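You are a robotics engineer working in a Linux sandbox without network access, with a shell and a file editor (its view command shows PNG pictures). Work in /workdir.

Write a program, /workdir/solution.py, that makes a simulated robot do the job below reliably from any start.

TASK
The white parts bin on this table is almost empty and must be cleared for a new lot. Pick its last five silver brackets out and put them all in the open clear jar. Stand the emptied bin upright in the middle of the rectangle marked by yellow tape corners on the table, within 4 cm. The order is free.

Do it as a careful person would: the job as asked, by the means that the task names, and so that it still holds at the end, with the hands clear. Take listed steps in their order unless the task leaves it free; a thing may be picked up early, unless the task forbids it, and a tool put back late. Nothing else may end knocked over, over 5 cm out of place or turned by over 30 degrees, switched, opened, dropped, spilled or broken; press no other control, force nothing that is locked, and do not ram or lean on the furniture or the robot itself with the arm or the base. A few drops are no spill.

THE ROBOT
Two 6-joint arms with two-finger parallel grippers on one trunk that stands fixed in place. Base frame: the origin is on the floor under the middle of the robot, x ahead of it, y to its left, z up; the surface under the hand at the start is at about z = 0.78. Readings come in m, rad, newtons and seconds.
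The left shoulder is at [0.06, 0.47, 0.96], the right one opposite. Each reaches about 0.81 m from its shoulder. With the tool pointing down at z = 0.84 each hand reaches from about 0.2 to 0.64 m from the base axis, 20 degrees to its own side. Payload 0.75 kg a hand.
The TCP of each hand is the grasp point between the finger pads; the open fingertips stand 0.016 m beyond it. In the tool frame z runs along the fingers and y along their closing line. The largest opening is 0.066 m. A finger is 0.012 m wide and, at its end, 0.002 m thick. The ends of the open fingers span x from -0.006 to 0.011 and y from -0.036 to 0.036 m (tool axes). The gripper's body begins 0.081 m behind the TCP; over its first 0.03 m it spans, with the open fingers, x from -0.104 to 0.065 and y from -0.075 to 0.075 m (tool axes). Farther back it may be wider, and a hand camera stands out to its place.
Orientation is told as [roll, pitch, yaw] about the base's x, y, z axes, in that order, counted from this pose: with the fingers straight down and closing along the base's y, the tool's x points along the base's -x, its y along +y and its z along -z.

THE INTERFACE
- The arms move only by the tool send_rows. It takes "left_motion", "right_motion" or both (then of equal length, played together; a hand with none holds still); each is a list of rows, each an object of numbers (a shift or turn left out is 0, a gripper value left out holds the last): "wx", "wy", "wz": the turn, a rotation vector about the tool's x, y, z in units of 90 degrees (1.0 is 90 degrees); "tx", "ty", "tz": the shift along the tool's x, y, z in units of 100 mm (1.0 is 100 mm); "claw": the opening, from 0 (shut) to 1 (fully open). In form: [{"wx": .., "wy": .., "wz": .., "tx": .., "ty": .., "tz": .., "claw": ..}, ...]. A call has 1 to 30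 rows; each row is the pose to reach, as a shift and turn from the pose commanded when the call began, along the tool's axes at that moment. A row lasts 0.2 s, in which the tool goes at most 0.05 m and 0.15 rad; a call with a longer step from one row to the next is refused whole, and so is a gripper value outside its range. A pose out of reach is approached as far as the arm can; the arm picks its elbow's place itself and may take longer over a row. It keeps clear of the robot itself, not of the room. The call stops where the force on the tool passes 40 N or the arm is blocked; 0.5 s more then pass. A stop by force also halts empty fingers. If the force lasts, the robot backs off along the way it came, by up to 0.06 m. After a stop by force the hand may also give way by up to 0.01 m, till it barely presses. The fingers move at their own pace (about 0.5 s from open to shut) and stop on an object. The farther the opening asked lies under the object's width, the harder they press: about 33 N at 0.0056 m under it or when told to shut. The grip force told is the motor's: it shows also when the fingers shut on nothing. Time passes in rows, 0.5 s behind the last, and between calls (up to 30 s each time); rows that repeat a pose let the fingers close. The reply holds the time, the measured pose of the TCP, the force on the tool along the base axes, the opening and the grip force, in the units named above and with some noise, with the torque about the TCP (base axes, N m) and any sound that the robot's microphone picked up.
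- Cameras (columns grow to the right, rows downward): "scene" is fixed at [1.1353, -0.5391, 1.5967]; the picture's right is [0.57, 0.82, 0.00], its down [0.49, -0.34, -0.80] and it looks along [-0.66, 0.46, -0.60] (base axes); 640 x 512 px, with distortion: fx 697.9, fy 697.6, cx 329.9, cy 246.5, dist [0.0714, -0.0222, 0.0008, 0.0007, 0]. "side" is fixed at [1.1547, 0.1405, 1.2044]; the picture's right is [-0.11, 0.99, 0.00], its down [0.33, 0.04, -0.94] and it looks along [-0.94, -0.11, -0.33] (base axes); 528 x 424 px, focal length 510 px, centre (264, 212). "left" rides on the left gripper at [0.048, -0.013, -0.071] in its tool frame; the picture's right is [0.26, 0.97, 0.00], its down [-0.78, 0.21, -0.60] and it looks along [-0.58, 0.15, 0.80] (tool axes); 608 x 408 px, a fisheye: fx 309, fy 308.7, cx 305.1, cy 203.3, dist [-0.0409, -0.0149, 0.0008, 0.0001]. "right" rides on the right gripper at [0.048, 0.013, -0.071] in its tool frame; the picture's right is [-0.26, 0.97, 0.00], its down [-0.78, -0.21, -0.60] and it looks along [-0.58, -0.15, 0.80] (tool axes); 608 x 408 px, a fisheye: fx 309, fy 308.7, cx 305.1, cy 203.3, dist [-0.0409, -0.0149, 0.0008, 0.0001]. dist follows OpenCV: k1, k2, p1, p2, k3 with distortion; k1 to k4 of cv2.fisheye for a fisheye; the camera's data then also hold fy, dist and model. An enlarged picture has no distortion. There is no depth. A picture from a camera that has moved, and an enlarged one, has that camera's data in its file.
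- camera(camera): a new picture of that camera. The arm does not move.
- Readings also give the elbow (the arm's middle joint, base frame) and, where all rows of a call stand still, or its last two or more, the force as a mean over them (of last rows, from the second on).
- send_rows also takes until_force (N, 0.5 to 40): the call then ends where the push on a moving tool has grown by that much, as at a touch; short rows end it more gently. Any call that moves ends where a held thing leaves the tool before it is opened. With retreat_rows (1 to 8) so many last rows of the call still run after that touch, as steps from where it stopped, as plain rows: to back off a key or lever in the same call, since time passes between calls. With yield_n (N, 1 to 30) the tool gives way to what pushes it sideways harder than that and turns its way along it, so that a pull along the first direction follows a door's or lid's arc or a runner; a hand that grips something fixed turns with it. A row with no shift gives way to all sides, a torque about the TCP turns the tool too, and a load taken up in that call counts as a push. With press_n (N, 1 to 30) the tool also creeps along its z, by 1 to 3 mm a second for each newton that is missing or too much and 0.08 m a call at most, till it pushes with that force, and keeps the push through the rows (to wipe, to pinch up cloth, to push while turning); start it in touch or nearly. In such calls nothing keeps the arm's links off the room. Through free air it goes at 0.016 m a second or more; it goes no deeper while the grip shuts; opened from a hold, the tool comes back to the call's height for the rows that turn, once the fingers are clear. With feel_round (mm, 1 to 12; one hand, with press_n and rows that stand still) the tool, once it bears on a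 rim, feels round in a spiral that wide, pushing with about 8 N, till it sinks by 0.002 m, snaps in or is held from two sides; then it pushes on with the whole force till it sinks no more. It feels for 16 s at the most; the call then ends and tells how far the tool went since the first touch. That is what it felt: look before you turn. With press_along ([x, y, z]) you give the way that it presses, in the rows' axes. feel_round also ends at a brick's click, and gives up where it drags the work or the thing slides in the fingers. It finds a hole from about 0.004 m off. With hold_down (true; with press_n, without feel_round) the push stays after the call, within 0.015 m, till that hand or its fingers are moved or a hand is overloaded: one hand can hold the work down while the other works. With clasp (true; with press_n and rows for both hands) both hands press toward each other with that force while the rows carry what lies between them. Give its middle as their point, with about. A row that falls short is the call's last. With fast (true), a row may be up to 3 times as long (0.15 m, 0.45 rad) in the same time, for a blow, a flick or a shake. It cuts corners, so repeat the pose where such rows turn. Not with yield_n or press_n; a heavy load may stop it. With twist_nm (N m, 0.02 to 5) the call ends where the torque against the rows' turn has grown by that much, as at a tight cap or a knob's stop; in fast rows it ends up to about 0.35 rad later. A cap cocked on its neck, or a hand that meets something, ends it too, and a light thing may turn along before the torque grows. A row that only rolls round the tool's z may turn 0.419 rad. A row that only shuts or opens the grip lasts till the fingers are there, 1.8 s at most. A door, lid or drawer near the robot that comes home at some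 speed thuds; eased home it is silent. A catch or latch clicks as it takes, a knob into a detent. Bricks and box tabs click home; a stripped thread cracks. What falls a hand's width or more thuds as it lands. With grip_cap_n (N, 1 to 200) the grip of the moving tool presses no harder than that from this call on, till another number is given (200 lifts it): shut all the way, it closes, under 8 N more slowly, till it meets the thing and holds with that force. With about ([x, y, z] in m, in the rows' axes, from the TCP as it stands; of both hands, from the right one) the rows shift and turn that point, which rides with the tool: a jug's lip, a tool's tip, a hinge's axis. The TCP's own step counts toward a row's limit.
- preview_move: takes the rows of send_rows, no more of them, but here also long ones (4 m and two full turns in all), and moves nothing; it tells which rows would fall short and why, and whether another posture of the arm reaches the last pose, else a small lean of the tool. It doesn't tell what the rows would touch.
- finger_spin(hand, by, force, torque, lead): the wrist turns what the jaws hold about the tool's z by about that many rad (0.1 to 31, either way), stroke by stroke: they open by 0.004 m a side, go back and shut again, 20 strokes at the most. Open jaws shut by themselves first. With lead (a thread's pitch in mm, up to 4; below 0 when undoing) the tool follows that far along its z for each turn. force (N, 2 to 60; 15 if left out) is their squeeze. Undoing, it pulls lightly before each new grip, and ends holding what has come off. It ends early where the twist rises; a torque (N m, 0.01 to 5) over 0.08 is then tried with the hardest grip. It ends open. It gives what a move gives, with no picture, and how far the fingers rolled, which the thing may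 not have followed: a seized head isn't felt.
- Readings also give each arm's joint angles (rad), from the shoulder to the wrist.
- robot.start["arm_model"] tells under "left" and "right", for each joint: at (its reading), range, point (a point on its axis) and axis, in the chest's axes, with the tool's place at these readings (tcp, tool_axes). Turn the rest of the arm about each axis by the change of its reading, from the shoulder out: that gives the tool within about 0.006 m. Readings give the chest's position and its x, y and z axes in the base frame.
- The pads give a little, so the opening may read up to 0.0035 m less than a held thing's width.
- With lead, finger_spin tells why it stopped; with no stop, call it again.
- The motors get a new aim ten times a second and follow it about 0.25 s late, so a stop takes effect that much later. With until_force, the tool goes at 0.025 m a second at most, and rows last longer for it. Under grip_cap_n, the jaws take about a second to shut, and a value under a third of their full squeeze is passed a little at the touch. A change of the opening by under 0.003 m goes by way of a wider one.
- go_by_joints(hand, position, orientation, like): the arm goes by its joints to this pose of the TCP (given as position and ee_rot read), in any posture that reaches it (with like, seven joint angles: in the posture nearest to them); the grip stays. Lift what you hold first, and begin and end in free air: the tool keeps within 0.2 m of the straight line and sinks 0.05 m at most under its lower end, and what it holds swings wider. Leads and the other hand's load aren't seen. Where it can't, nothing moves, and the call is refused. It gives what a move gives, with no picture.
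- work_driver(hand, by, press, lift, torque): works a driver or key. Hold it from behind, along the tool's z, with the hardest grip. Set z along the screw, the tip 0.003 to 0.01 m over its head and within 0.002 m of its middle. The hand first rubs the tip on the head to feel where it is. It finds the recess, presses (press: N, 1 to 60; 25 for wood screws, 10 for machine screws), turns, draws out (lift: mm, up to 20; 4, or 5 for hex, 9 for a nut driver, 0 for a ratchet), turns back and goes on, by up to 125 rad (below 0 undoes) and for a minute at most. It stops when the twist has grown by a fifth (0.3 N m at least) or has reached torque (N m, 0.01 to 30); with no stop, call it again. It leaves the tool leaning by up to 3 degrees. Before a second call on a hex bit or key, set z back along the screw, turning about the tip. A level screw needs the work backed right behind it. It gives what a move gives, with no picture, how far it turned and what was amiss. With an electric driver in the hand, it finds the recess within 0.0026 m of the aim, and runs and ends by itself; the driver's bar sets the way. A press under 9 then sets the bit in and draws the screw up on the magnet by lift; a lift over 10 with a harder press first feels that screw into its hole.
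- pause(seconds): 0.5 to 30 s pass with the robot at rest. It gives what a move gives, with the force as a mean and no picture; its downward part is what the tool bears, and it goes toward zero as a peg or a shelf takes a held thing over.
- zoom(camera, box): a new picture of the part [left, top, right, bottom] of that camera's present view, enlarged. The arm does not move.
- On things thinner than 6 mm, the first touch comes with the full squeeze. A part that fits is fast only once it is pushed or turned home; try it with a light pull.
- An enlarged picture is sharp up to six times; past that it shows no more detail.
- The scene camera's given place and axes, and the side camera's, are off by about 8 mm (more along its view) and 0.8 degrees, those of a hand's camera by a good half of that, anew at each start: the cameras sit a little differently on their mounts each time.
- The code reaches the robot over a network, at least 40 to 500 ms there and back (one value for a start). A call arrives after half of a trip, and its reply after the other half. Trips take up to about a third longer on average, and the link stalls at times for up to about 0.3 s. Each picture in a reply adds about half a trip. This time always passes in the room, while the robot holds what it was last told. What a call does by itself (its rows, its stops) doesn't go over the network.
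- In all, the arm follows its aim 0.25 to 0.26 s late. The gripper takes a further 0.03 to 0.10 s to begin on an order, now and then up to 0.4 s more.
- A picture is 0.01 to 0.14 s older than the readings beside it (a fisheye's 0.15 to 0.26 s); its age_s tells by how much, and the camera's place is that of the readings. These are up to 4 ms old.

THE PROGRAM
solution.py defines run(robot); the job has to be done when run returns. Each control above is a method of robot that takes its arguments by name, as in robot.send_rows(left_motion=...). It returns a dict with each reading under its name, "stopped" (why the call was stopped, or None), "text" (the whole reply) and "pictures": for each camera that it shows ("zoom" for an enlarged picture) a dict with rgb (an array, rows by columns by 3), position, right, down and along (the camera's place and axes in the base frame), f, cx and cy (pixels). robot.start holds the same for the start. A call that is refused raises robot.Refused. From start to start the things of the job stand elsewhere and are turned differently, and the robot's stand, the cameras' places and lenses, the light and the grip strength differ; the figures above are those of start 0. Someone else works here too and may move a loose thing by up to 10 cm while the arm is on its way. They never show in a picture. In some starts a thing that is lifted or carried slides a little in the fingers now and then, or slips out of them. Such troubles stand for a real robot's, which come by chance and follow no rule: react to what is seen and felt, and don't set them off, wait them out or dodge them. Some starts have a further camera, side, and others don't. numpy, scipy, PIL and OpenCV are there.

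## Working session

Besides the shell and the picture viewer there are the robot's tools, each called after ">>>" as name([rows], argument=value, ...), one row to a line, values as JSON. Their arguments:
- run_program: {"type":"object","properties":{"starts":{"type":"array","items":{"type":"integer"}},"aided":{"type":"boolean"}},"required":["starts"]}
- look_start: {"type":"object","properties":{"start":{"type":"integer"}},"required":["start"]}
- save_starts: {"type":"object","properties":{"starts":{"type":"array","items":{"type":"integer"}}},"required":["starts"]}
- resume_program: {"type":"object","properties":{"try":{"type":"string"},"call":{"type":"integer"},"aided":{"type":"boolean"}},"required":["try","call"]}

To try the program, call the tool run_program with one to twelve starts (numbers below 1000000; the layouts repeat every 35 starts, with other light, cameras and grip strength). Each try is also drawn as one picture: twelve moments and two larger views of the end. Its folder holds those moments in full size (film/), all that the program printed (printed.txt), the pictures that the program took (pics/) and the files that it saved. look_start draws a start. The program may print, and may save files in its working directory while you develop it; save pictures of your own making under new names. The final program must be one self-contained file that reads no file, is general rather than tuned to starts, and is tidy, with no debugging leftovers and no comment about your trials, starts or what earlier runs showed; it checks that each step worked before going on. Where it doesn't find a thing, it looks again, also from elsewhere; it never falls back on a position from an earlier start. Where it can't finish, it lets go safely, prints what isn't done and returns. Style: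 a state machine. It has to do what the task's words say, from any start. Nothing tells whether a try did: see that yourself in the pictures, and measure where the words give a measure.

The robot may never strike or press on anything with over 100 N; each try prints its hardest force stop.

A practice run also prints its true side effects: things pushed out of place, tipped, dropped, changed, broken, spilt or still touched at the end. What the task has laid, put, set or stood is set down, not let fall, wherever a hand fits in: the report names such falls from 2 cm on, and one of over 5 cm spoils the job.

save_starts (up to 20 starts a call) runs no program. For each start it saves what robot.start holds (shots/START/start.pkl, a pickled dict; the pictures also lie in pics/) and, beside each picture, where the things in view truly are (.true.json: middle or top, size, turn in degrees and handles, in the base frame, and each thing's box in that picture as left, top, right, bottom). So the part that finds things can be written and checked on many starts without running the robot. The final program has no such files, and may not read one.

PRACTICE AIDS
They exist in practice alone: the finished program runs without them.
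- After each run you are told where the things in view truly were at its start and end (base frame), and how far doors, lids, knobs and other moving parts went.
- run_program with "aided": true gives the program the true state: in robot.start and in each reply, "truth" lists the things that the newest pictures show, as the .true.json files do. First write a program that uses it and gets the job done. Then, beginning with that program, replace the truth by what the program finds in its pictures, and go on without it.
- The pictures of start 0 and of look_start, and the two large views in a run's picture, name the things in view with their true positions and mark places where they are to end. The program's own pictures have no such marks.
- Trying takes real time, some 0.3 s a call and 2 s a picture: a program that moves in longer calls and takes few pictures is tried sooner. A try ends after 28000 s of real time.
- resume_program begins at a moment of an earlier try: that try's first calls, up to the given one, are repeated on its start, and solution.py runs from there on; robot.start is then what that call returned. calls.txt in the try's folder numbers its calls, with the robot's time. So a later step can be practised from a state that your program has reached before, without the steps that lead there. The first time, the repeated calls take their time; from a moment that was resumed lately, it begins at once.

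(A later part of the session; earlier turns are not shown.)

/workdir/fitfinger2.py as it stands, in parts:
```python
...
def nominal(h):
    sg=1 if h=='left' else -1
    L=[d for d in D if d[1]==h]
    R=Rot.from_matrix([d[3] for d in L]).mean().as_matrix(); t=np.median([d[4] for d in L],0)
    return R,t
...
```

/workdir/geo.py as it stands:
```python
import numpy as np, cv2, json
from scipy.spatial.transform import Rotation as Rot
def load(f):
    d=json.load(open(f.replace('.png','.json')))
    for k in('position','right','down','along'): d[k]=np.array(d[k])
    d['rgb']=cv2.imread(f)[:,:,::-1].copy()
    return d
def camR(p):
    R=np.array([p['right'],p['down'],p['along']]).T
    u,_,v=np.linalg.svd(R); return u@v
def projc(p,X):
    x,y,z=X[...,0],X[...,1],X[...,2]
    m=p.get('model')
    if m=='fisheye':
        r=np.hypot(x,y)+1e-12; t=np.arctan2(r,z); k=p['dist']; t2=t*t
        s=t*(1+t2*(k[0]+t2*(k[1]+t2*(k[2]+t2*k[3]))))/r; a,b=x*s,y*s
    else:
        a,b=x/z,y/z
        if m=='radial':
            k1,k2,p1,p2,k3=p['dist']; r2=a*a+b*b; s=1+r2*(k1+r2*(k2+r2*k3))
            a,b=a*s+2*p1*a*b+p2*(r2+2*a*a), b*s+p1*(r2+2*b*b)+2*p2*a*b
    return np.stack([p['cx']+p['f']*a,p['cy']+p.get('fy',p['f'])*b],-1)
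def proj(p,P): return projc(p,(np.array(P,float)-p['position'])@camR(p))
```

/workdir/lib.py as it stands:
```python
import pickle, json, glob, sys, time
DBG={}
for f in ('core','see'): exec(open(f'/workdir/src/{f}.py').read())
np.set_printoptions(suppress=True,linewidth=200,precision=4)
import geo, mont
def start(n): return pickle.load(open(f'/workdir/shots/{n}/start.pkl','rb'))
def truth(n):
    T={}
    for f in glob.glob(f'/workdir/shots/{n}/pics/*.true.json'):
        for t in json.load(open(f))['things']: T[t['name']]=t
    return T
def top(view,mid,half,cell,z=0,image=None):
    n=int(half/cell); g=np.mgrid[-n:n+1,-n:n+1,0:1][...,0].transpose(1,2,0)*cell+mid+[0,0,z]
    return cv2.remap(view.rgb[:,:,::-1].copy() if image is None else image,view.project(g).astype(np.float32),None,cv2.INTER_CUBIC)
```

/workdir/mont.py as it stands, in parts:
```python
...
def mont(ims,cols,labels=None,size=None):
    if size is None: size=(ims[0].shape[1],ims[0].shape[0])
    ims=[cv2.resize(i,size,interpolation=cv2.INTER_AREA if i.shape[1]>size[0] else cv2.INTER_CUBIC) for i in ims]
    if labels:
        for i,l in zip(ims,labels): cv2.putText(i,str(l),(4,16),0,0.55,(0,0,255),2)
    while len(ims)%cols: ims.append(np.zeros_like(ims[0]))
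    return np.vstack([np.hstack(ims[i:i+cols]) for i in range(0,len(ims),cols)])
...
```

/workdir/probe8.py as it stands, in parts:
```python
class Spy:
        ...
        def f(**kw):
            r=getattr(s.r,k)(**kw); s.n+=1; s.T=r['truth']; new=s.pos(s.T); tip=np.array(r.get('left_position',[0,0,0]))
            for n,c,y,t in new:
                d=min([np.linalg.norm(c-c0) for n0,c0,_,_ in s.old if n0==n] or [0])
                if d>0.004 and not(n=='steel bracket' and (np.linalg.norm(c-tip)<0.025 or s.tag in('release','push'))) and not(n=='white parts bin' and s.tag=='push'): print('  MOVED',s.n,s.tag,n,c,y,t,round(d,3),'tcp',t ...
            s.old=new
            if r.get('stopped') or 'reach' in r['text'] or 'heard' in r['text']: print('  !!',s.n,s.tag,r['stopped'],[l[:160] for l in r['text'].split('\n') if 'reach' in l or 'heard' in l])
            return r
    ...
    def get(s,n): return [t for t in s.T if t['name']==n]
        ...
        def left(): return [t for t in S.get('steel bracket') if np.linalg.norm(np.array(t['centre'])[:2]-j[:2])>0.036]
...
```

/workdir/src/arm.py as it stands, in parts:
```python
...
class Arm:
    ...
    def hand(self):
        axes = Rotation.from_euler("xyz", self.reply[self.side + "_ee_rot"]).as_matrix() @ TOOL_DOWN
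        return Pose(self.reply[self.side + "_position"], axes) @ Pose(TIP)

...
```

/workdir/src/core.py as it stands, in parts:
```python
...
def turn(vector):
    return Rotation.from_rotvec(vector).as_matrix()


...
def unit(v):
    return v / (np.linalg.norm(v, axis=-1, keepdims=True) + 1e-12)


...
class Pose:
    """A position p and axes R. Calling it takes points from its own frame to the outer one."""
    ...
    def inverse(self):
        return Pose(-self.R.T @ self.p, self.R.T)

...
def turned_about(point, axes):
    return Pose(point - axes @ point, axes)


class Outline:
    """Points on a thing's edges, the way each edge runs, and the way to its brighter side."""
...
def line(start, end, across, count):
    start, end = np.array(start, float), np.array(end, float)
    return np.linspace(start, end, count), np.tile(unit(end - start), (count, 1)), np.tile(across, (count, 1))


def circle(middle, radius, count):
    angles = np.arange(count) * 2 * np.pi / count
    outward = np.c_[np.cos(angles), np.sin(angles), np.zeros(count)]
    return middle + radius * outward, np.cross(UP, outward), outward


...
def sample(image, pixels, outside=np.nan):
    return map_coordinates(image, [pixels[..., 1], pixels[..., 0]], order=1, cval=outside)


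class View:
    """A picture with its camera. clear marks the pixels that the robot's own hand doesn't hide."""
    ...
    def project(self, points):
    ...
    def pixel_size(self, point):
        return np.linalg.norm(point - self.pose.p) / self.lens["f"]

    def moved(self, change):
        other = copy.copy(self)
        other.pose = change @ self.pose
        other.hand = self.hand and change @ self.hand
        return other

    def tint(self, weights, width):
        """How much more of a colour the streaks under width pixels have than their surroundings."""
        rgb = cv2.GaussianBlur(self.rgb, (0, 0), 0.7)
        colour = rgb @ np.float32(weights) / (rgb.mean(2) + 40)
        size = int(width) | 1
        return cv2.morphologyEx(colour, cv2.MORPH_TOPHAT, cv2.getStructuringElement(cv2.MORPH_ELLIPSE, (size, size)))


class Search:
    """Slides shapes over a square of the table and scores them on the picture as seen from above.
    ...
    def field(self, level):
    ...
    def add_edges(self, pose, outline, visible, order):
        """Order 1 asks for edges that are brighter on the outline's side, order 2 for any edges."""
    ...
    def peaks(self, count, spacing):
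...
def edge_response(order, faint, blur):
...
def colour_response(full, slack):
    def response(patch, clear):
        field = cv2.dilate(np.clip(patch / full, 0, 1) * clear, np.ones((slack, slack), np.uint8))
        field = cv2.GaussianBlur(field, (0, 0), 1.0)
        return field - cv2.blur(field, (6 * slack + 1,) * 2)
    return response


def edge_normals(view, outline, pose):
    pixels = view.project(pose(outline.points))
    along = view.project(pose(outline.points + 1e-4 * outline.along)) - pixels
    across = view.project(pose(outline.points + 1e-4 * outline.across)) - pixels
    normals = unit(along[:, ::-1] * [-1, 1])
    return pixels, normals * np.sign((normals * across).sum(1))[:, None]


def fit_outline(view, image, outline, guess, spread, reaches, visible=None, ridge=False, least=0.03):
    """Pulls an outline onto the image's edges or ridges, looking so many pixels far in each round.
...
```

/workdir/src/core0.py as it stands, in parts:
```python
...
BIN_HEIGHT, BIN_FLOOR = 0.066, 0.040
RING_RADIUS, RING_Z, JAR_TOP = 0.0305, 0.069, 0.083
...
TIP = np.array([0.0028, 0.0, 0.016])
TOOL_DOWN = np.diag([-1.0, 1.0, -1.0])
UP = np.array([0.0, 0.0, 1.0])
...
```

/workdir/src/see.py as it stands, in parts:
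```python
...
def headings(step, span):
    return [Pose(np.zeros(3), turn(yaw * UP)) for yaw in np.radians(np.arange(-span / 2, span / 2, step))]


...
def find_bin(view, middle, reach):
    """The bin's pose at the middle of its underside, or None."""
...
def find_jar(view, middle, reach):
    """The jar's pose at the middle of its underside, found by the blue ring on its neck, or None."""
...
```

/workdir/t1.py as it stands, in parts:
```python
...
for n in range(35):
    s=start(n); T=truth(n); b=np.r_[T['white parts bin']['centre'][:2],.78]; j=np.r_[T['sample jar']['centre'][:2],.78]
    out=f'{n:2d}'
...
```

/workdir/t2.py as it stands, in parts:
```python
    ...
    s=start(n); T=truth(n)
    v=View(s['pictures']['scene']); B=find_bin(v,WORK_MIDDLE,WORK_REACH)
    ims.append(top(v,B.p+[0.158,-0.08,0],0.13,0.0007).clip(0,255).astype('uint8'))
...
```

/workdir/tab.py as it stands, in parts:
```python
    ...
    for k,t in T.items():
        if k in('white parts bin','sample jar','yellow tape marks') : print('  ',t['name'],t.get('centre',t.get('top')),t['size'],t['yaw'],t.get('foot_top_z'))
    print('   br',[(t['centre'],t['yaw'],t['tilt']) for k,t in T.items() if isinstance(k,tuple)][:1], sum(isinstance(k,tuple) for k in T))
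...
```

View /workdir/v/a.png

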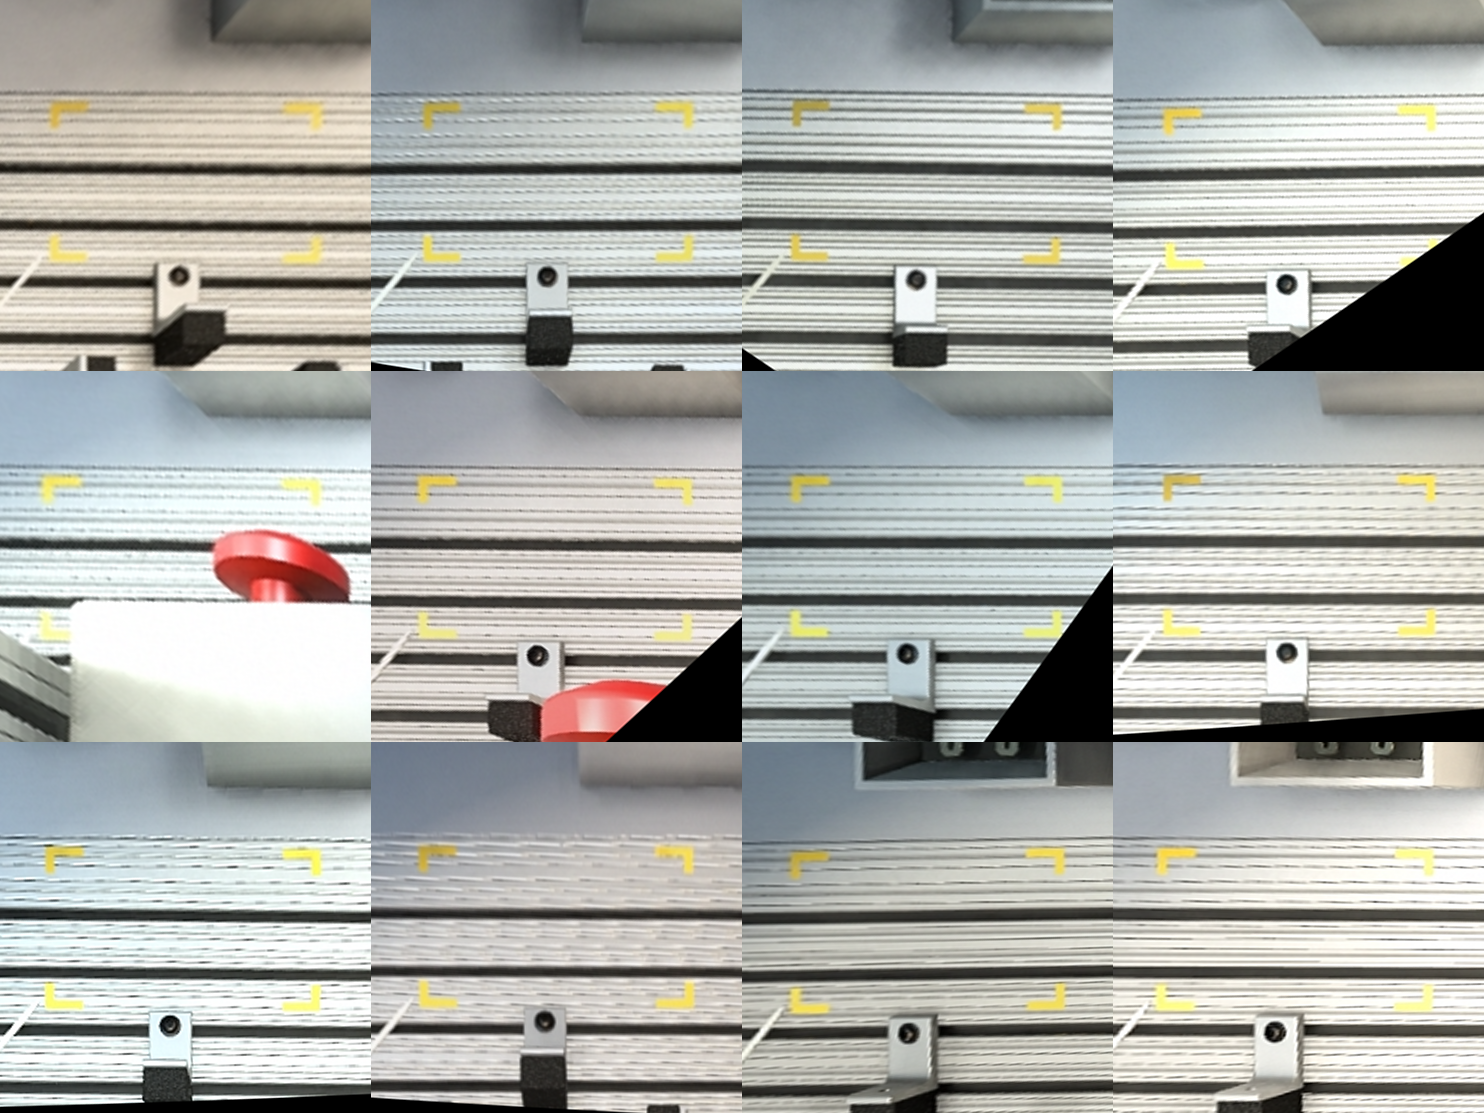

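```bash
cd /workdir && cat >> src/see.py <<'EOF'


def levelled(view, thing):
    """The view and a thing that stands on the table, both turned so that the thing is upright."""
    change = turned_about(view.hand.p if view.hand else thing.p, turn(np.cross(thing.R[:, 2], UP)))
    return view.moved(change), change @ thing


def find_tape(view, middle, reach):
    """The middle of the rectangle that the yellow corners mark, or None. Its x runs along the short sides."""
    x, y = TAPE_HALF - 0.0033
    corner = np.r_[np.linspace((x, y, 0), (x - 0.013, y, 0), 5), np.linspace((x, y - 0.003, 0), (x, y - 0.021, 0), 7)]
    points = np.vstack([corner * (a, b, 1) for a in (-1, 1) for b in (-1, 1)])
    yellow = view.tint([0.4, 0.6, -1], 0.022 / view.pixel_size(middle))
    search = Search(view, yellow, colour_response(0.15, 3), middle, reach, 0.11, 0.002)
    for pose in headings(2, 180):
        search.add(pose, points, np.ones(len(points)))
    _, pose = next(search.peaks(1, 0.0))
    cells = np.rint((pose(points) - middle)[:, :2] / search.cell).astype(int) + search.steps + search.margin
    corners = search.field(0)[cells[:, 0], cells[:, 1]].reshape(4, -1).mean(1)
    DBG['tape'] = corners
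    return pose if (corners > 0.25).sum() >= 3 else None


def finger_outline(opening):
    parts = []
    for s in (-1, 1):
        y = opening / 2
        parts += [line((-0.0034, s * y, 0), (0.0033, s * y, 0), (0, -s, 1), 6),
                  line((0.0053, s * (y + 0.003), -0.002), (0.0115, s * (y + 0.0152), -0.032), (1, -0.3 * s, 0.3), 12),
                  line((-0.0056, s * (y + 0.0002), -0.002), (-0.0208, s * (y + 0.0043), -0.045), (-0.3, -s, 0), 12)]
    return Outline(*parts)


def finger_sections(opening):
    """Corner points of cuts through both fingers, from the tips to the hand: fingers by cuts by corners."""
    cuts = [(0.0, -0.0049, 0.0048, 0.0, 0.0022), (-0.042, -0.0198, 0.0137, 0.003, 0.0195),
            (-0.056, -0.025, 0.029, 0.004, 0.022), (-0.076, -0.025, 0.029, 0.004, 0.022)]
    corners = np.array([[[(x, side * (opening / 2 + y), z) for x in (x0, x1) for y in (y0, y1)]
                         for z, x0, x1, y0, y1 in cuts] for side in (-1, 1)])
    return np.concatenate([np.linspace(corners[:, i], corners[:, i + 1], n, endpoint=i == 2, axis=1)
                           for i, n in enumerate((14, 3, 3))], axis=1)


def find_fingers(view, opening):
    """Where the fingertips truly are in a hand camera's view, or None."""
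    outline = finger_outline(opening)
    _, normals = edge_normals(view, outline, view.hand)
    shifts = np.mgrid[-15:16:1.5, -15:16:1.5, -18:19:2].reshape(3, -1).T * 0.001
    pixels = view.project(view.hand(outline.points + shifts[:, None]))
    image = cv2.GaussianBlur(view.shading, (0, 0), 2)
    rise = np.nan_to_num(sample(image, pixels + 4 * normals) - sample(image, pixels - 4 * normals))
    guess = view.hand @ Pose(shifts[np.clip(rise, -1, 0.7).mean(1).argmax()])
    pose, good, _ = fit_outline(view, view.shading, outline, guess, [0.004] * 3 + [0.006] * 3, (6, 4, 3, 2))
    DBG['fingers'] = good.mean()
    return pose if good.mean() > 0.7 else None


def hide_fingers(view, opening):
    hidden = np.zeros(view.clear.shape, np.uint8)
    for finger in view.project(view.hand(finger_sections(opening))).round().astype(np.int32):
        for a, b in zip(finger, finger[1:]):
            cv2.fillConvexPoly(hidden, cv2.convexHull(np.r_[a, b]), 1)
    rows, columns = np.indices(hidden.shape)
    hidden[np.hypot(columns - view.lens["cx"], rows - view.lens["cy"]) > 0.98 * view.lens["f"]] = 1
    view.clear = 1 - cv2.dilate(hidden, np.ones((7, 7), np.uint8)).astype(np.float32)


# A bracket is a Z of three plates; each is given by its lowest and highest corner.
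BRACKET_PLATES = np.array([[(-17, -7, -4.5), (1, 7, -2.5)], [(-1, -7, -4.5), (1, 7, 4.5)],
                           [(-1, -7, 2.5), (17, 7, 4.5)]]) * 0.001


def bracket_outline(on_side):
    if on_side:
        parts = [line((s * 15, 7, s * z), (s * 2, 7, s * z), UP, 7) for s in (-1, 1) for z in (2.5, 4.5)]
        parts += [line((s * 15, -7, s * z), (s * 2, -7, s * z), UP, 7) for s in (-1, 1) for z in (2.5, 4.5)]
        parts += [line((x, y, -2), (x, y, 2), UP, 3) for x in (-1, 1) for y in (-7, 7)]
        parts += [line((s * 17, -4, s * 3.5), (s * 17, 4, s * 3.5), UP, 4) for s in (-1, 1)]
    else:
        parts = [line((s * 15, y, z), (s * 2, y, z), UP, 9) for s, z in ((-1, -2.5), (1, 4.5)) for y in (-7, 7)]
        parts += [line((s * 17, -4.5, z), (s * 17, 4.5, z), UP, 7) for s, z in ((-1, -2.5), (1, 4.5))]
        parts += [circle((s * 10, 0, z), 2.4, 8) for s, z in ((-1, -2.5), (1, 4.5))]
    outline = Outline(*parts)
    outline.points = outline.points * 0.001
    return outline


BRACKET_RESTS = [(Pose(0.0045 * UP), bracket_outline(False)),
                 (Pose(0.0045 * UP, turn([0, 0.41, 0])), bracket_outline(False)),
                 (Pose(0.007 * UP, turn([np.pi / 2, 0, 0])), bracket_outline(True)),
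                 (Pose(0.007 * UP, turn([np.pi / 2, 0, 0]) @ turn([0, 0, np.pi]) @ np.diag([1, -1, 1])), bracket_outline(True))]


def unhidden_by_plates(points, eye):
    """Which points of a bracket its own plates leave in sight."""
    way = unit(eye - points) + 1e-9
    ends = (BRACKET_PLATES[:, :, None] + np.array([1e-4, -1e-4])[:, None, None] - points) / way
    enters, leaves = ends.min(1).max(2), ends.max(1).min(2)
    return ~((leaves > enters) & (leaves > 0.001)).any(0)


def find_brackets(view, middle, reach, count):
    """Score and pose of the likeliest brackets that lie on a level surface round middle."""
    search = Search(view, view.shading, edge_response(2, 0.02, 0.7), middle, reach, 0.02, 0.0007)
    for (rest, outline), heading in itertools.product(BRACKET_RESTS, headings(7.5, 360)):
        pose = heading @ rest
        search.add_edges(pose, outline, unhidden_by_plates(outline.points, pose.inverse()(view.pose.p - middle)), 2)
    return list(search.peaks(count, 0.011))
EOF
cat >> lib.py <<'EOF'
def hand_of(reply,side):
    return Pose(reply[side+'_position'],Rotation.from_euler('xyz',reply[side+'_ee_rot']).as_matrix()@TOOL_DOWN)@Pose(TIP)
class Rig:
    def __init__(s,n,calib=None,side='left'):
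        st=start(n); v=View(st['pictures'][side]); s.nominal=hand_of(st,side).inverse()@v.pose; s.mount=s.nominal
        v=s.look(geo.load(calib) if calib else st['pictures'][side],0.066,False); f=find_fingers(v,0.066); s.ok=f is not None
        if s.ok: s.mount=f.inverse()@v.pose
    def look(s,pic,w,hide=True):
        v=View(pic); v.hand=v.pose@s.nominal.inverse(); v.pose=v.hand@s.mount
        if hide: hide_fingers(v,w)
        return v
def draw_br(v,mid,half,found,cell=0.00035,thr=0.2):
    im=top(v,mid,half,cell,0.004); im=(255*(im.clip(0,255)/255)**0.7).astype('uint8'); n=int(half/cell)
    for sc,P in found:
        if sc<thr: continue
        side=abs(P.R[2,1])>0.5; o=bracket_outline(side); pts=P(o.points[unhidden_by_plates(o.points,P.inverse()(v.pose.p))])
        e=v.pose.p; pts=pts+(e-pts)*((mid[2]+0.004-pts[:,2:])/(e[2]-pts[:,2:]))
        col=(255,0,255) if side else (0,255,0) if P.R[2,2]>0.99 else (0,200,255)
        for q in (pts-mid)/cell+n: cv2.circle(im,(int(round(q[1])),int(round(q[0]))),1,col,-1)
        q=(P.p-mid)/cell+n; cv2.putText(im,f'{sc*100:.0f}',(int(q[1])-10,int(q[0])+5),0,0.45,(0,0,255),1)
    return im
EOF
cat > t3.py <<'EOF'
from lib import *
bad=0
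for n in range(35):
    s=start(n); T=truth(n); d=np.array(T['yellow tape marks']['top'])-np.r_[T['white parts bin']['centre'][:2],.78]
    out=f'{n:2d}'
    for cam in('scene','side'):
        v=View(s['pictures'][cam]); t=time.time()
        v,B=levelled(v,find_bin(v,WORK_MIDDLE,WORK_REACH)); P=find_tape(v,np.r_[WORK_MIDDLE[:2],B.p[2]],WORK_REACH)
        out+=f" | {None if P is None else (((P.p-B.p-d)*1000)[:2].round(),round(np.degrees(P.yaw)))} {DBG['tape'].round(1)}"
    r=Rig(n); out+=f" fingers {DBG['fingers']:.2f}"
    print(out.replace('array',''))
EOF
python3 t3.py
```

```text
 0 | (([-1., -2.]), 0) [0.6 0.5 0.5 0.5] | (([ 3., -0.]), 0) [0.5 0.5 0.5 0.5] fingers 1.00
 1 | (([-2.,  1.]), 0) [0.6 0.6 0.5 0.5] | (([ 4., -0.]), 0) [0.5 0.6 0.5 0.4] fingers 0.98
 2 | (([-2., -1.]), 0) [0.6 0.6 0.6 0.6] | (([2., 0.]), 0) [0.5 0.6 0.5 0.5] fingers 1.00
 3 | (([-1., -1.]), 0) [0.6 0.6 0.5 0.5] | (([ 3., -1.]), 0) [0.6 0.5 0.5 0.5] fingers 1.00
 4 | (([-0.,  2.]), 0) [0.6 0.6 0.5 0.5] | (([ 3., -5.]), 0) [ 0.4 -0.   0.4  0.4] fingers 0.97
 5 | (([ 0., -1.]), 2) [0.6 0.6 0.5 0.4] | (([ 4., -3.]), 0) [0.5 0.5 0.5 0.5] fingers 0.98
 6 | (([ 3., -0.]), 0) [0.6 0.6 0.6 0.6] | (([ 0., -2.]), 0) [0.6 0.5 0.5 0.5] fingers 0.98
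 7 | (([ 2., -5.]), -2) [ 0.5  0.6  0.5 -0. ] | (([1., 0.]), 0) [0.5 0.5 0.5 0.5] fingers 1.00
 8 | (([ 3., -1.]), 0) [0.5 0.6 0.5 0.6] | (([2., 1.]), 0) [0.  0.6 0.4 0.5] fingers 0.98
 9 | (([ 1., -2.]), 0) [0.6 0.6 0.6 0.5] | (([ 3., -5.]), 0) [0.6 0.5 0.5 0.5] fingers 1.00
10 | (([0., 3.]), 2) [0.6 0.6 0.5 0.5] | (([ 5., -2.]), 0) [ 0.5 -0.   0.5  0.5] fingers 0.97
11 | (([-0., -3.]), -2) [0.6 0.6 0.5 0.5] | (([ 2., -1.]), 0) [0.6 0.6 0.4 0.5] fingers 0.95
12 | (([2., 2.]), 0) [0.6 0.6 0.5 0.5] | (([ 2., -1.]), 0) [0.6 0.6 0.5 0.5] fingers 1.00
13 | (([1., 0.]), 0) [0.6 0.6 0.6 0.6] | (([ 2., -1.]), 0) [0.6 0.5 0.5 0.5] fingers 0.98
14 | (([ 2., -1.]), 0) [0.6 0.6 0.6 0.5] | (([ 5., -6.]), 0) [0.6 0.5 0.5 0.5] fingers 1.00
15 | (([0., 3.]), 2) [ 0.6  0.6  0.5 -0. ] | (([ 0., -2.]), 0) [0.5 0.6 0.4 0.5] fingers 0.98
16 | (([2., 0.]), 0) [0.6 0.6 0.6 0.5] | (([1., 1.]), 0) [0.5 0.6 0.5 0.5] fingers 0.98
17 | (([ 0., -0.]), 0) [0.6 0.6 0.6 0.5] | (([0., 0.]), 0) [0.6 0.5 0.5 0.5] fingers 0.90
18 | (([1., 1.]), 0) [0.6 0.6 0.5 0.5] | None [ 0.4 -0.   0.1  0.2] fingers 0.97
19 | (([ 2., -0.]), 0) [0.6 0.6 0.5 0.5] | (([ 4., -2.]), 0) [ 0.4 -0.   0.4  0.3] fingers 0.97
20 | (([ 1., -0.]), 0) [0.6 0.6 0.6 0.5] | (([ 2., -2.]), 0) [0.6 0.5 0.5 0.5] fingers 1.00
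21 | (([-1.,  1.]), 0) [0.6 0.6 0.5 0.5] | (([ 2., -0.]), 0) [0.5 0.6 0.5 0.5] fingers 0.98
22 | (([ 2., -2.]), 0) [0.5 0.6 0.6 0.6] | (([ 1., -3.]), 0) [0.5 0.6 0.5 0.5] fingers 0.98
23 | (([-1., -3.]), 0) [0.5 0.6 0.5 0.5] | (([ 4., -2.]), 0) [0.5 0.5 0.5 0.5] fingers 1.00
24 | (([-0., -0.]), 0) [0.6 0.6 0.6 0.6] | (([ 2., -1.]), 0) [0.5 0.6 0.5 0.5] fingers 0.98
25 | (([2., 3.]), 0) [0.6 0.6 0.6 0.5] | (([ 4., -3.]), 0) [0.5 0.5 0.6 0.6] fingers 1.00
26 | (([1., 1.]), 0) [0.6 0.5 0.5 0.5] | (([ 0., -1.]), 0) [0.6 0.6 0.5 0.6] fingers 0.95
27 | (([ 2., -2.]), 0) [0.6 0.5 0.5 0.5] | (([-0., -1.]), 0) [0.5 0.6 0.5 0.5] fingers 1.00
28 | (([ 1., -1.]), 0) [0.6 0.6 0.6 0.5] | (([ 0., -1.]), 0) [0.5 0.5 0.5 0.5] fingers 1.00
29 | (([ 1., -0.]), 0) [ 0.6  0.6  0.6 -0. ] | (([-4.,  0.]), 0) [0.6 0.5 0.5 0.5] fingers 1.00
30 | (([4., 2.]), 0) [0.6 0.6 0.6 0.5] | (([2., 2.]), 0) [0.5 0.6 0.5 0.6] fingers 0.95
31 | (([-0.,  2.]), 0) [0.6 0.6 0.5 0.5] | (([-2., -0.]), 0) [0.5 0.6 0.5 0.5] fingers 0.90
32 | (([2., 1.]), 2) [0.6 0.6 0.5 0.5] | (([0., 0.]), 0) [0.6 0.5 0.5 0.5] fingers 0.95
33 | (([ 1., -1.]), 0) [0.6 0.6 0.5 0.5] | None [-0.   0.   0.3  0.5] fingers 1.00
34 | (([ 1., -1.]), 0) [0.6 0.6 0.5 0.5] | (([ 2., -2.]), 0) [0.5 0.5 0.4 0.4] fingers 1.00
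```

```bash
cd /workdir && cat > t4.py <<'EOF'
from lib import *
ims=[]
for n in (0,1,32):
    fs=sorted(glob.glob(f'runs/005_start{n}/pics/*left.png')); r=Rig(n,fs[1]); T=truth(n); b=np.r_[T['white parts bin']['centre'][:2],.78]
    for k,f in enumerate(fs[2:]):
        v=r.look(geo.load(f),0.4*0.066); t=time.time(); B=find_bin(v,b+[0.03,-0.04,0],0.12); t1=time.time()
        if B is None: print(n,k,'None',DBG.get('bin')); continue
        tip=B.inverse()(v.hand.p)+b-v.hand.p; v,B=levelled(v,B); J=find_jar(v,np.r_[b[:2],B.p[2]],0.2)
        F=find_brackets(v,B.p+BIN_FLOOR*UP,0.04,7)
        if k in(0,1,2,9,14,15): print(n,k,[int(x) for x in DBG['bin'][:2]],(tip*1000).round(1),'jar',None if J is None else ((J(RING_Z*UP)-B.p+b-np.r_[T['sample jar']['centre'][:2],.849])*1000).round(1),[round(s,2) for s,_ in F],round(t1-t,1),round(time.time()-t1,1))
        if k in(0,1,2,14): ims.append(draw_br(v,B.p+BIN_FLOOR*UP,0.055,F,0.0003))
cv2.imwrite('v/a.png',mont.mont(ims,4))
EOF
python3 t4.py
```

```text
0 0 [111, 133] [-2.8  0.8  1.7] jar [1.1 0.2 0.3] [0.78, 0.77, 0.66, 0.65, 0.64, 0.43, 0.43] 0.2 0.3
0 1 [101, 124] [-2.6  0.7  1.5] jar [ 0.9  0.  -0.6] [0.77, 0.76, 0.71, 0.6, 0.56, 0.45, 0.43] 0.2 0.3
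0 2 [91, 112] [-2.5  1.1  1.6] jar [ 0.9 -0.3 -1. ] [0.73, 0.73, 0.71, 0.51, 0.45, 0.42, 0.42] 0.2 0.3
0 9 [83, 105] [-2.4  0.7  1.2] jar [ 0.5 -0.2 -1.6] [0.7, 0.69, 0.69, 0.44, 0.41, 0.4, 0.4] 0.3 0.5
0 14 [93, 111] [-2.5 -0.3  1.2] jar None [0.77, 0.76, 0.7, 0.56, 0.52, 0.47, 0.46] 0.3 0.4
0 15 [92, 117] [-2.3  1.5  1. ] jar [-0.6 -7.  -9.8] [0.74, 0.7, 0.67, 0.53, 0.44, 0.43, 0.41] 0.3 0.4
1 0 [87, 105] [-0.2  1.7 -0.1] jar [ 4.1 -0.2 -0.1] [0.68, 0.67, 0.52, 0.44, 0.43, 0.42, 0.42] 0.3 0.4
1 1 [69, 92] [ 0.9  2.1 -0.4] jar None [0.66, 0.63, 0.61, 0.45, 0.43, 0.41, 0.39] 0.3 0.4
1 2 [66, 82] [ 1.3  2.  -0.3] jar None [0.75, 0.56, 0.5, 0.48, 0.44, 0.42, 0.42] 0.3 0.4
1 9 None (np.int64(52), np.int64(74), array([ 7,  6,  9,  1,  5,  8,  6, 10]))
1 12 None (np.int64(50), np.int64(88), array([ 6,  6,  5, 18,  5,  8,  2,  0]))
1 14 [77, 89] [ 0.9  1.6 -0.7] jar None [0.78, 0.72, 0.62, 0.53, 0.44, 0.44, 0.43] 0.4 0.5
1 15 [64, 83] [ 1.5  2.6 -0.5] jar None [0.69, 0.6, 0.52, 0.49, 0.47, 0.44, 0.43] 0.4 0.5
32 0 [107, 132] [-0.  -2.1  1.6] jar [-14.8   2.3  -2. ] [0.71, 0.7, 0.63, 0.58, 0.57, 0.57, 0.47] 0.3 0.4
32 1 [99, 128] [-0.4 -2.1  1.2] jar [133.1 166.9  -3. ] [0.71, 0.65, 0.64, 0.61, 0.54, 0.49, 0.49] 0.3 0.4
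32 2 [93, 118] [-0.4 -2.3  0.8] jar [127.6 168.2 -10.7] [0.72, 0.64, 0.62, 0.53, 0.52, 0.48, 0.45] 0.3 0.4
32 6 None (np.int64(58), np.int64(90), array([ 0,  5,  0, 15, 14,  9, 12,  3]))
32 8 None (np.int64(69), np.int64(122), array([ 6,  7,  0, 18, 11,  8, 12,  7]))
32 9 [88, 113] [-0.1 -2.5  0.9] jar None [0.72, 0.6, 0.48, 0.47, 0.46, 0.44, 0.44] 0.3 0.4
32 14 [93, 120] [ 0.3 -1.7  1.2] jar None [0.64, 0.64, 0.53, 0.47, 0.46, 0.44, 0.41] 0.3 0.3
32 15 [80, 117] [-0.   2.2 -5.2] jar [-15.7   1.1   2.5] [0.72, 0.7, 0.62, 0.57, 0.54, 0.51, 0.48] 0.2 0.4
32 16 None (np.int64(67), np.int64(116), array([ 2,  8,  4, 19, 11,  6,  4, 13]))
```

View /workdir/v/a.png

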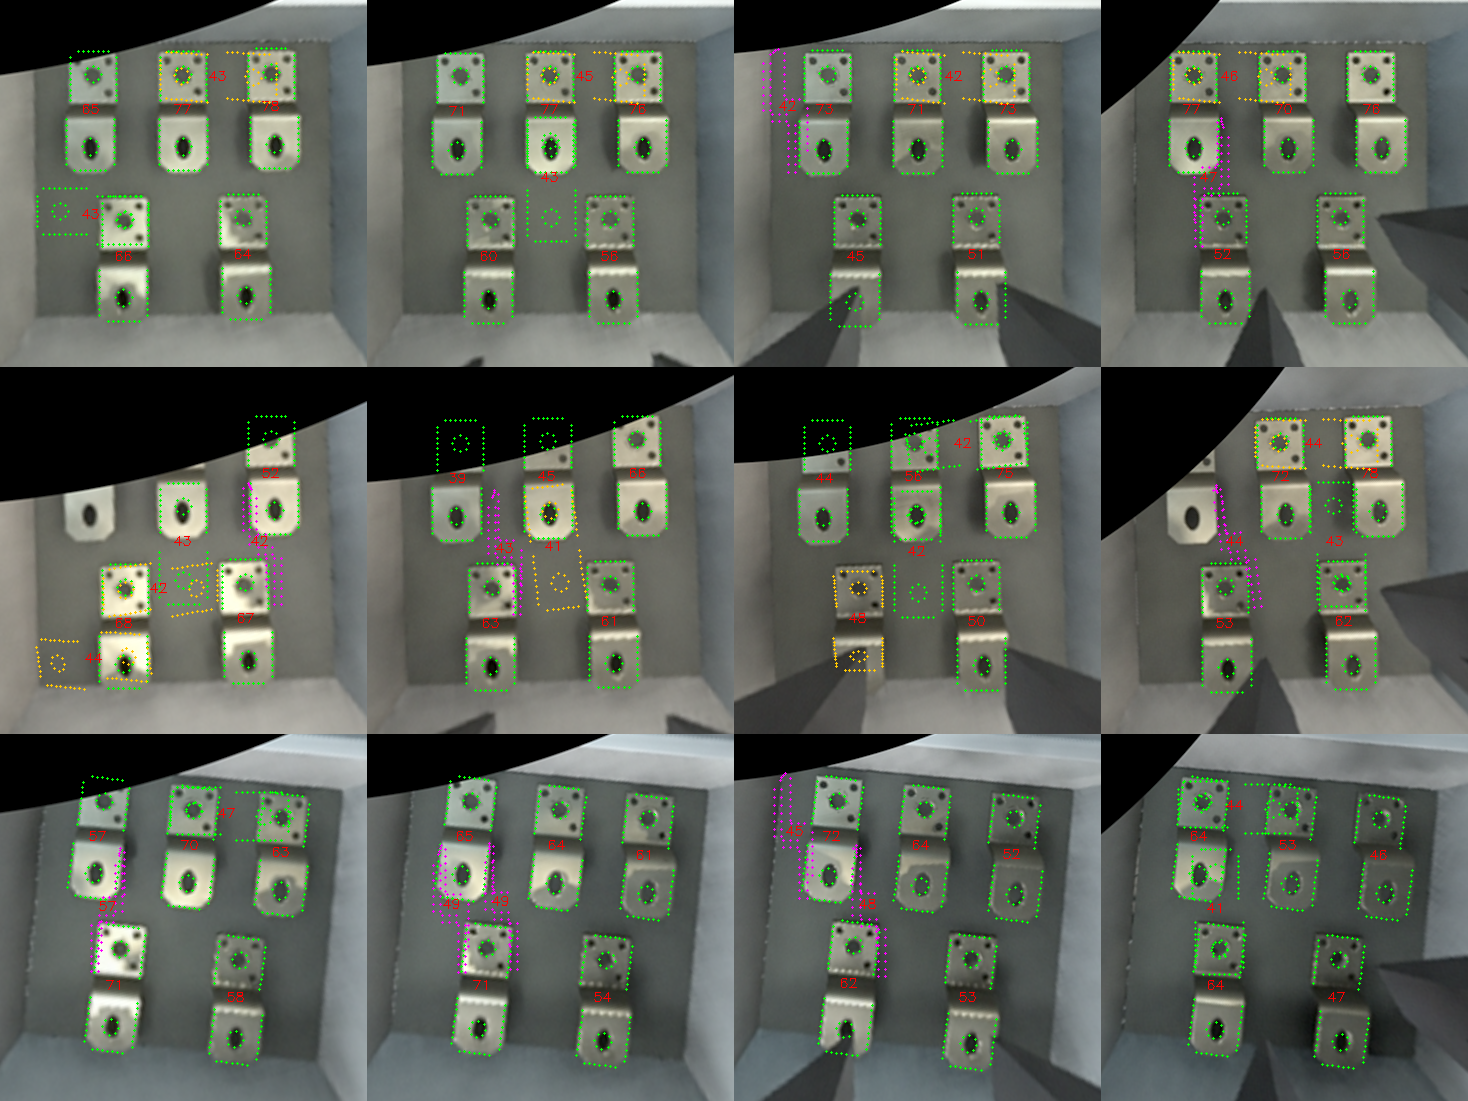

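```bash
cd /workdir && for n in 0 1 32; do grep FIT runs/005_start$n/printed.txt | sed -n '1p;2p;3p;12,16p' | cut -c1-85; echo; done
```

```text
FIT 111 133 tip err [-2.8  0.8  1.7] rot err [-1.81  1.94 -0.6 ] cam dt [0.  0.2 0.3]
FIT 101 124 tip err [-2.6  0.6  1.5] rot err [-1.52  1.95 -0.23] cam dt [ 0.2 -0.1  0
FIT 91 112 tip err [-2.5  1.1  1.6] rot err [-1.75  1.94  0.07] cam dt [ 0.3 -0.2 -0.
FIT 95 110 tip err [-2.5 -0.2  2.6] rot err [-2.1   1.77 -0.24] cam dt [ 0.1  0.1 -0.
FIT 62 106 tip err [  0.  -24.9  -8.4] rot err [-1.51  0.57 -0.5 ] cam dt [-0.2 -0.  
FIT 77 105 tip err [-1.4 25.5  0.9] rot err [-1.06  0.49  0.28] cam dt [0.6 0.4 0.5] 
FIT 92 111 tip err [-2.5 -0.3  1.2] rot err [-1.37  2.03  0.01] cam dt [0.  0.6 0.4] 
FIT 92 117 tip err [-2.3  1.5  1. ] rot err [-2.02  1.72 -0.13] cam dt [ 0.1 -0.1  0.

FIT 87 105 tip err [-0.3  1.7 -0.1] rot err [ 1.5  -0.55 -1.73] cam dt [ 0.   0.1 -0.
FIT 69 92 tip err [ 0.9  2.  -0.4] rot err [ 1.48 -0.19 -1.7 ] cam dt [ 0.1  0.1 -0.3
FIT 65 81 tip err [ 1.3  2.  -0.4] rot err [ 1.54  0.04 -1.56] cam dt [-0.   0.4 -0.4
FIT 75 88 tip err [ 1.   2.2 -0.4] rot err [ 1.01 -0.01 -1.75] cam dt [ 0.   0.3 -0.2
FIT 49 88 tip err [  1.  -32.   -1.5] rot err [ 1.43 -1.14 -2.31] cam dt [ 0.1  0.4 -
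FIT 57 93 tip err [-0.8 -6.7 16.4] rot err [-4.07  1.65 -2.7 ] cam dt [0.1 0.2 0.1] [
FIT 74 86 tip err [ 0.9  1.6 -0.7] rot err [ 1.38  0.06 -1.8 ] cam dt [0.2 0.3 0.1] [
FIT 49 101 tip err [-9.7 -9.5 15.6] rot err [ 6.16  1.59 -0.98] cam dt [-0.4  0.3 -0.

FIT 107 132 tip err [-0.1 -2.1  1.6] rot err [ 0.3  -0.62  5.45] cam dt [ 0.1 -0.3 -0
FIT 99 128 tip err [-0.5 -2.1  1.2] rot err [ 0.37 -0.82  5.33] cam dt [ 0.  -0.2 -0.
FIT 93 118 tip err [-0.4 -2.3  0.8] rot err [ 0.82 -0.98  5.34] cam dt [ 0.3 -0.  -0.
FIT 73 118 tip err [-0.4 26.2  1.5] rot err [-3.45 -0.5   5.08] cam dt [ 0.2  0.  -0.
FIT 60 107 tip err [-1.  27.9  2. ] rot err [-2.57 -0.56  4.64] cam dt [ 0.1 -0.2 -0.
FIT 86 104 tip err [-0.6 -2.  -0.3] rot err [ 1.23 -0.4   5.28] cam dt [ 0.3 -0.2 -0.
FIT 93 120 tip err [ 0.3 -1.6  1.2] rot err [ 0.2  -0.72  5.23] cam dt [-0.1 -0.3 -0.
FIT 100 122 tip err [-0.8 -1.1  0.9] rot err [ 0.22 -0.79  5.25] cam dt [ 0.6 -0.3 -0
```

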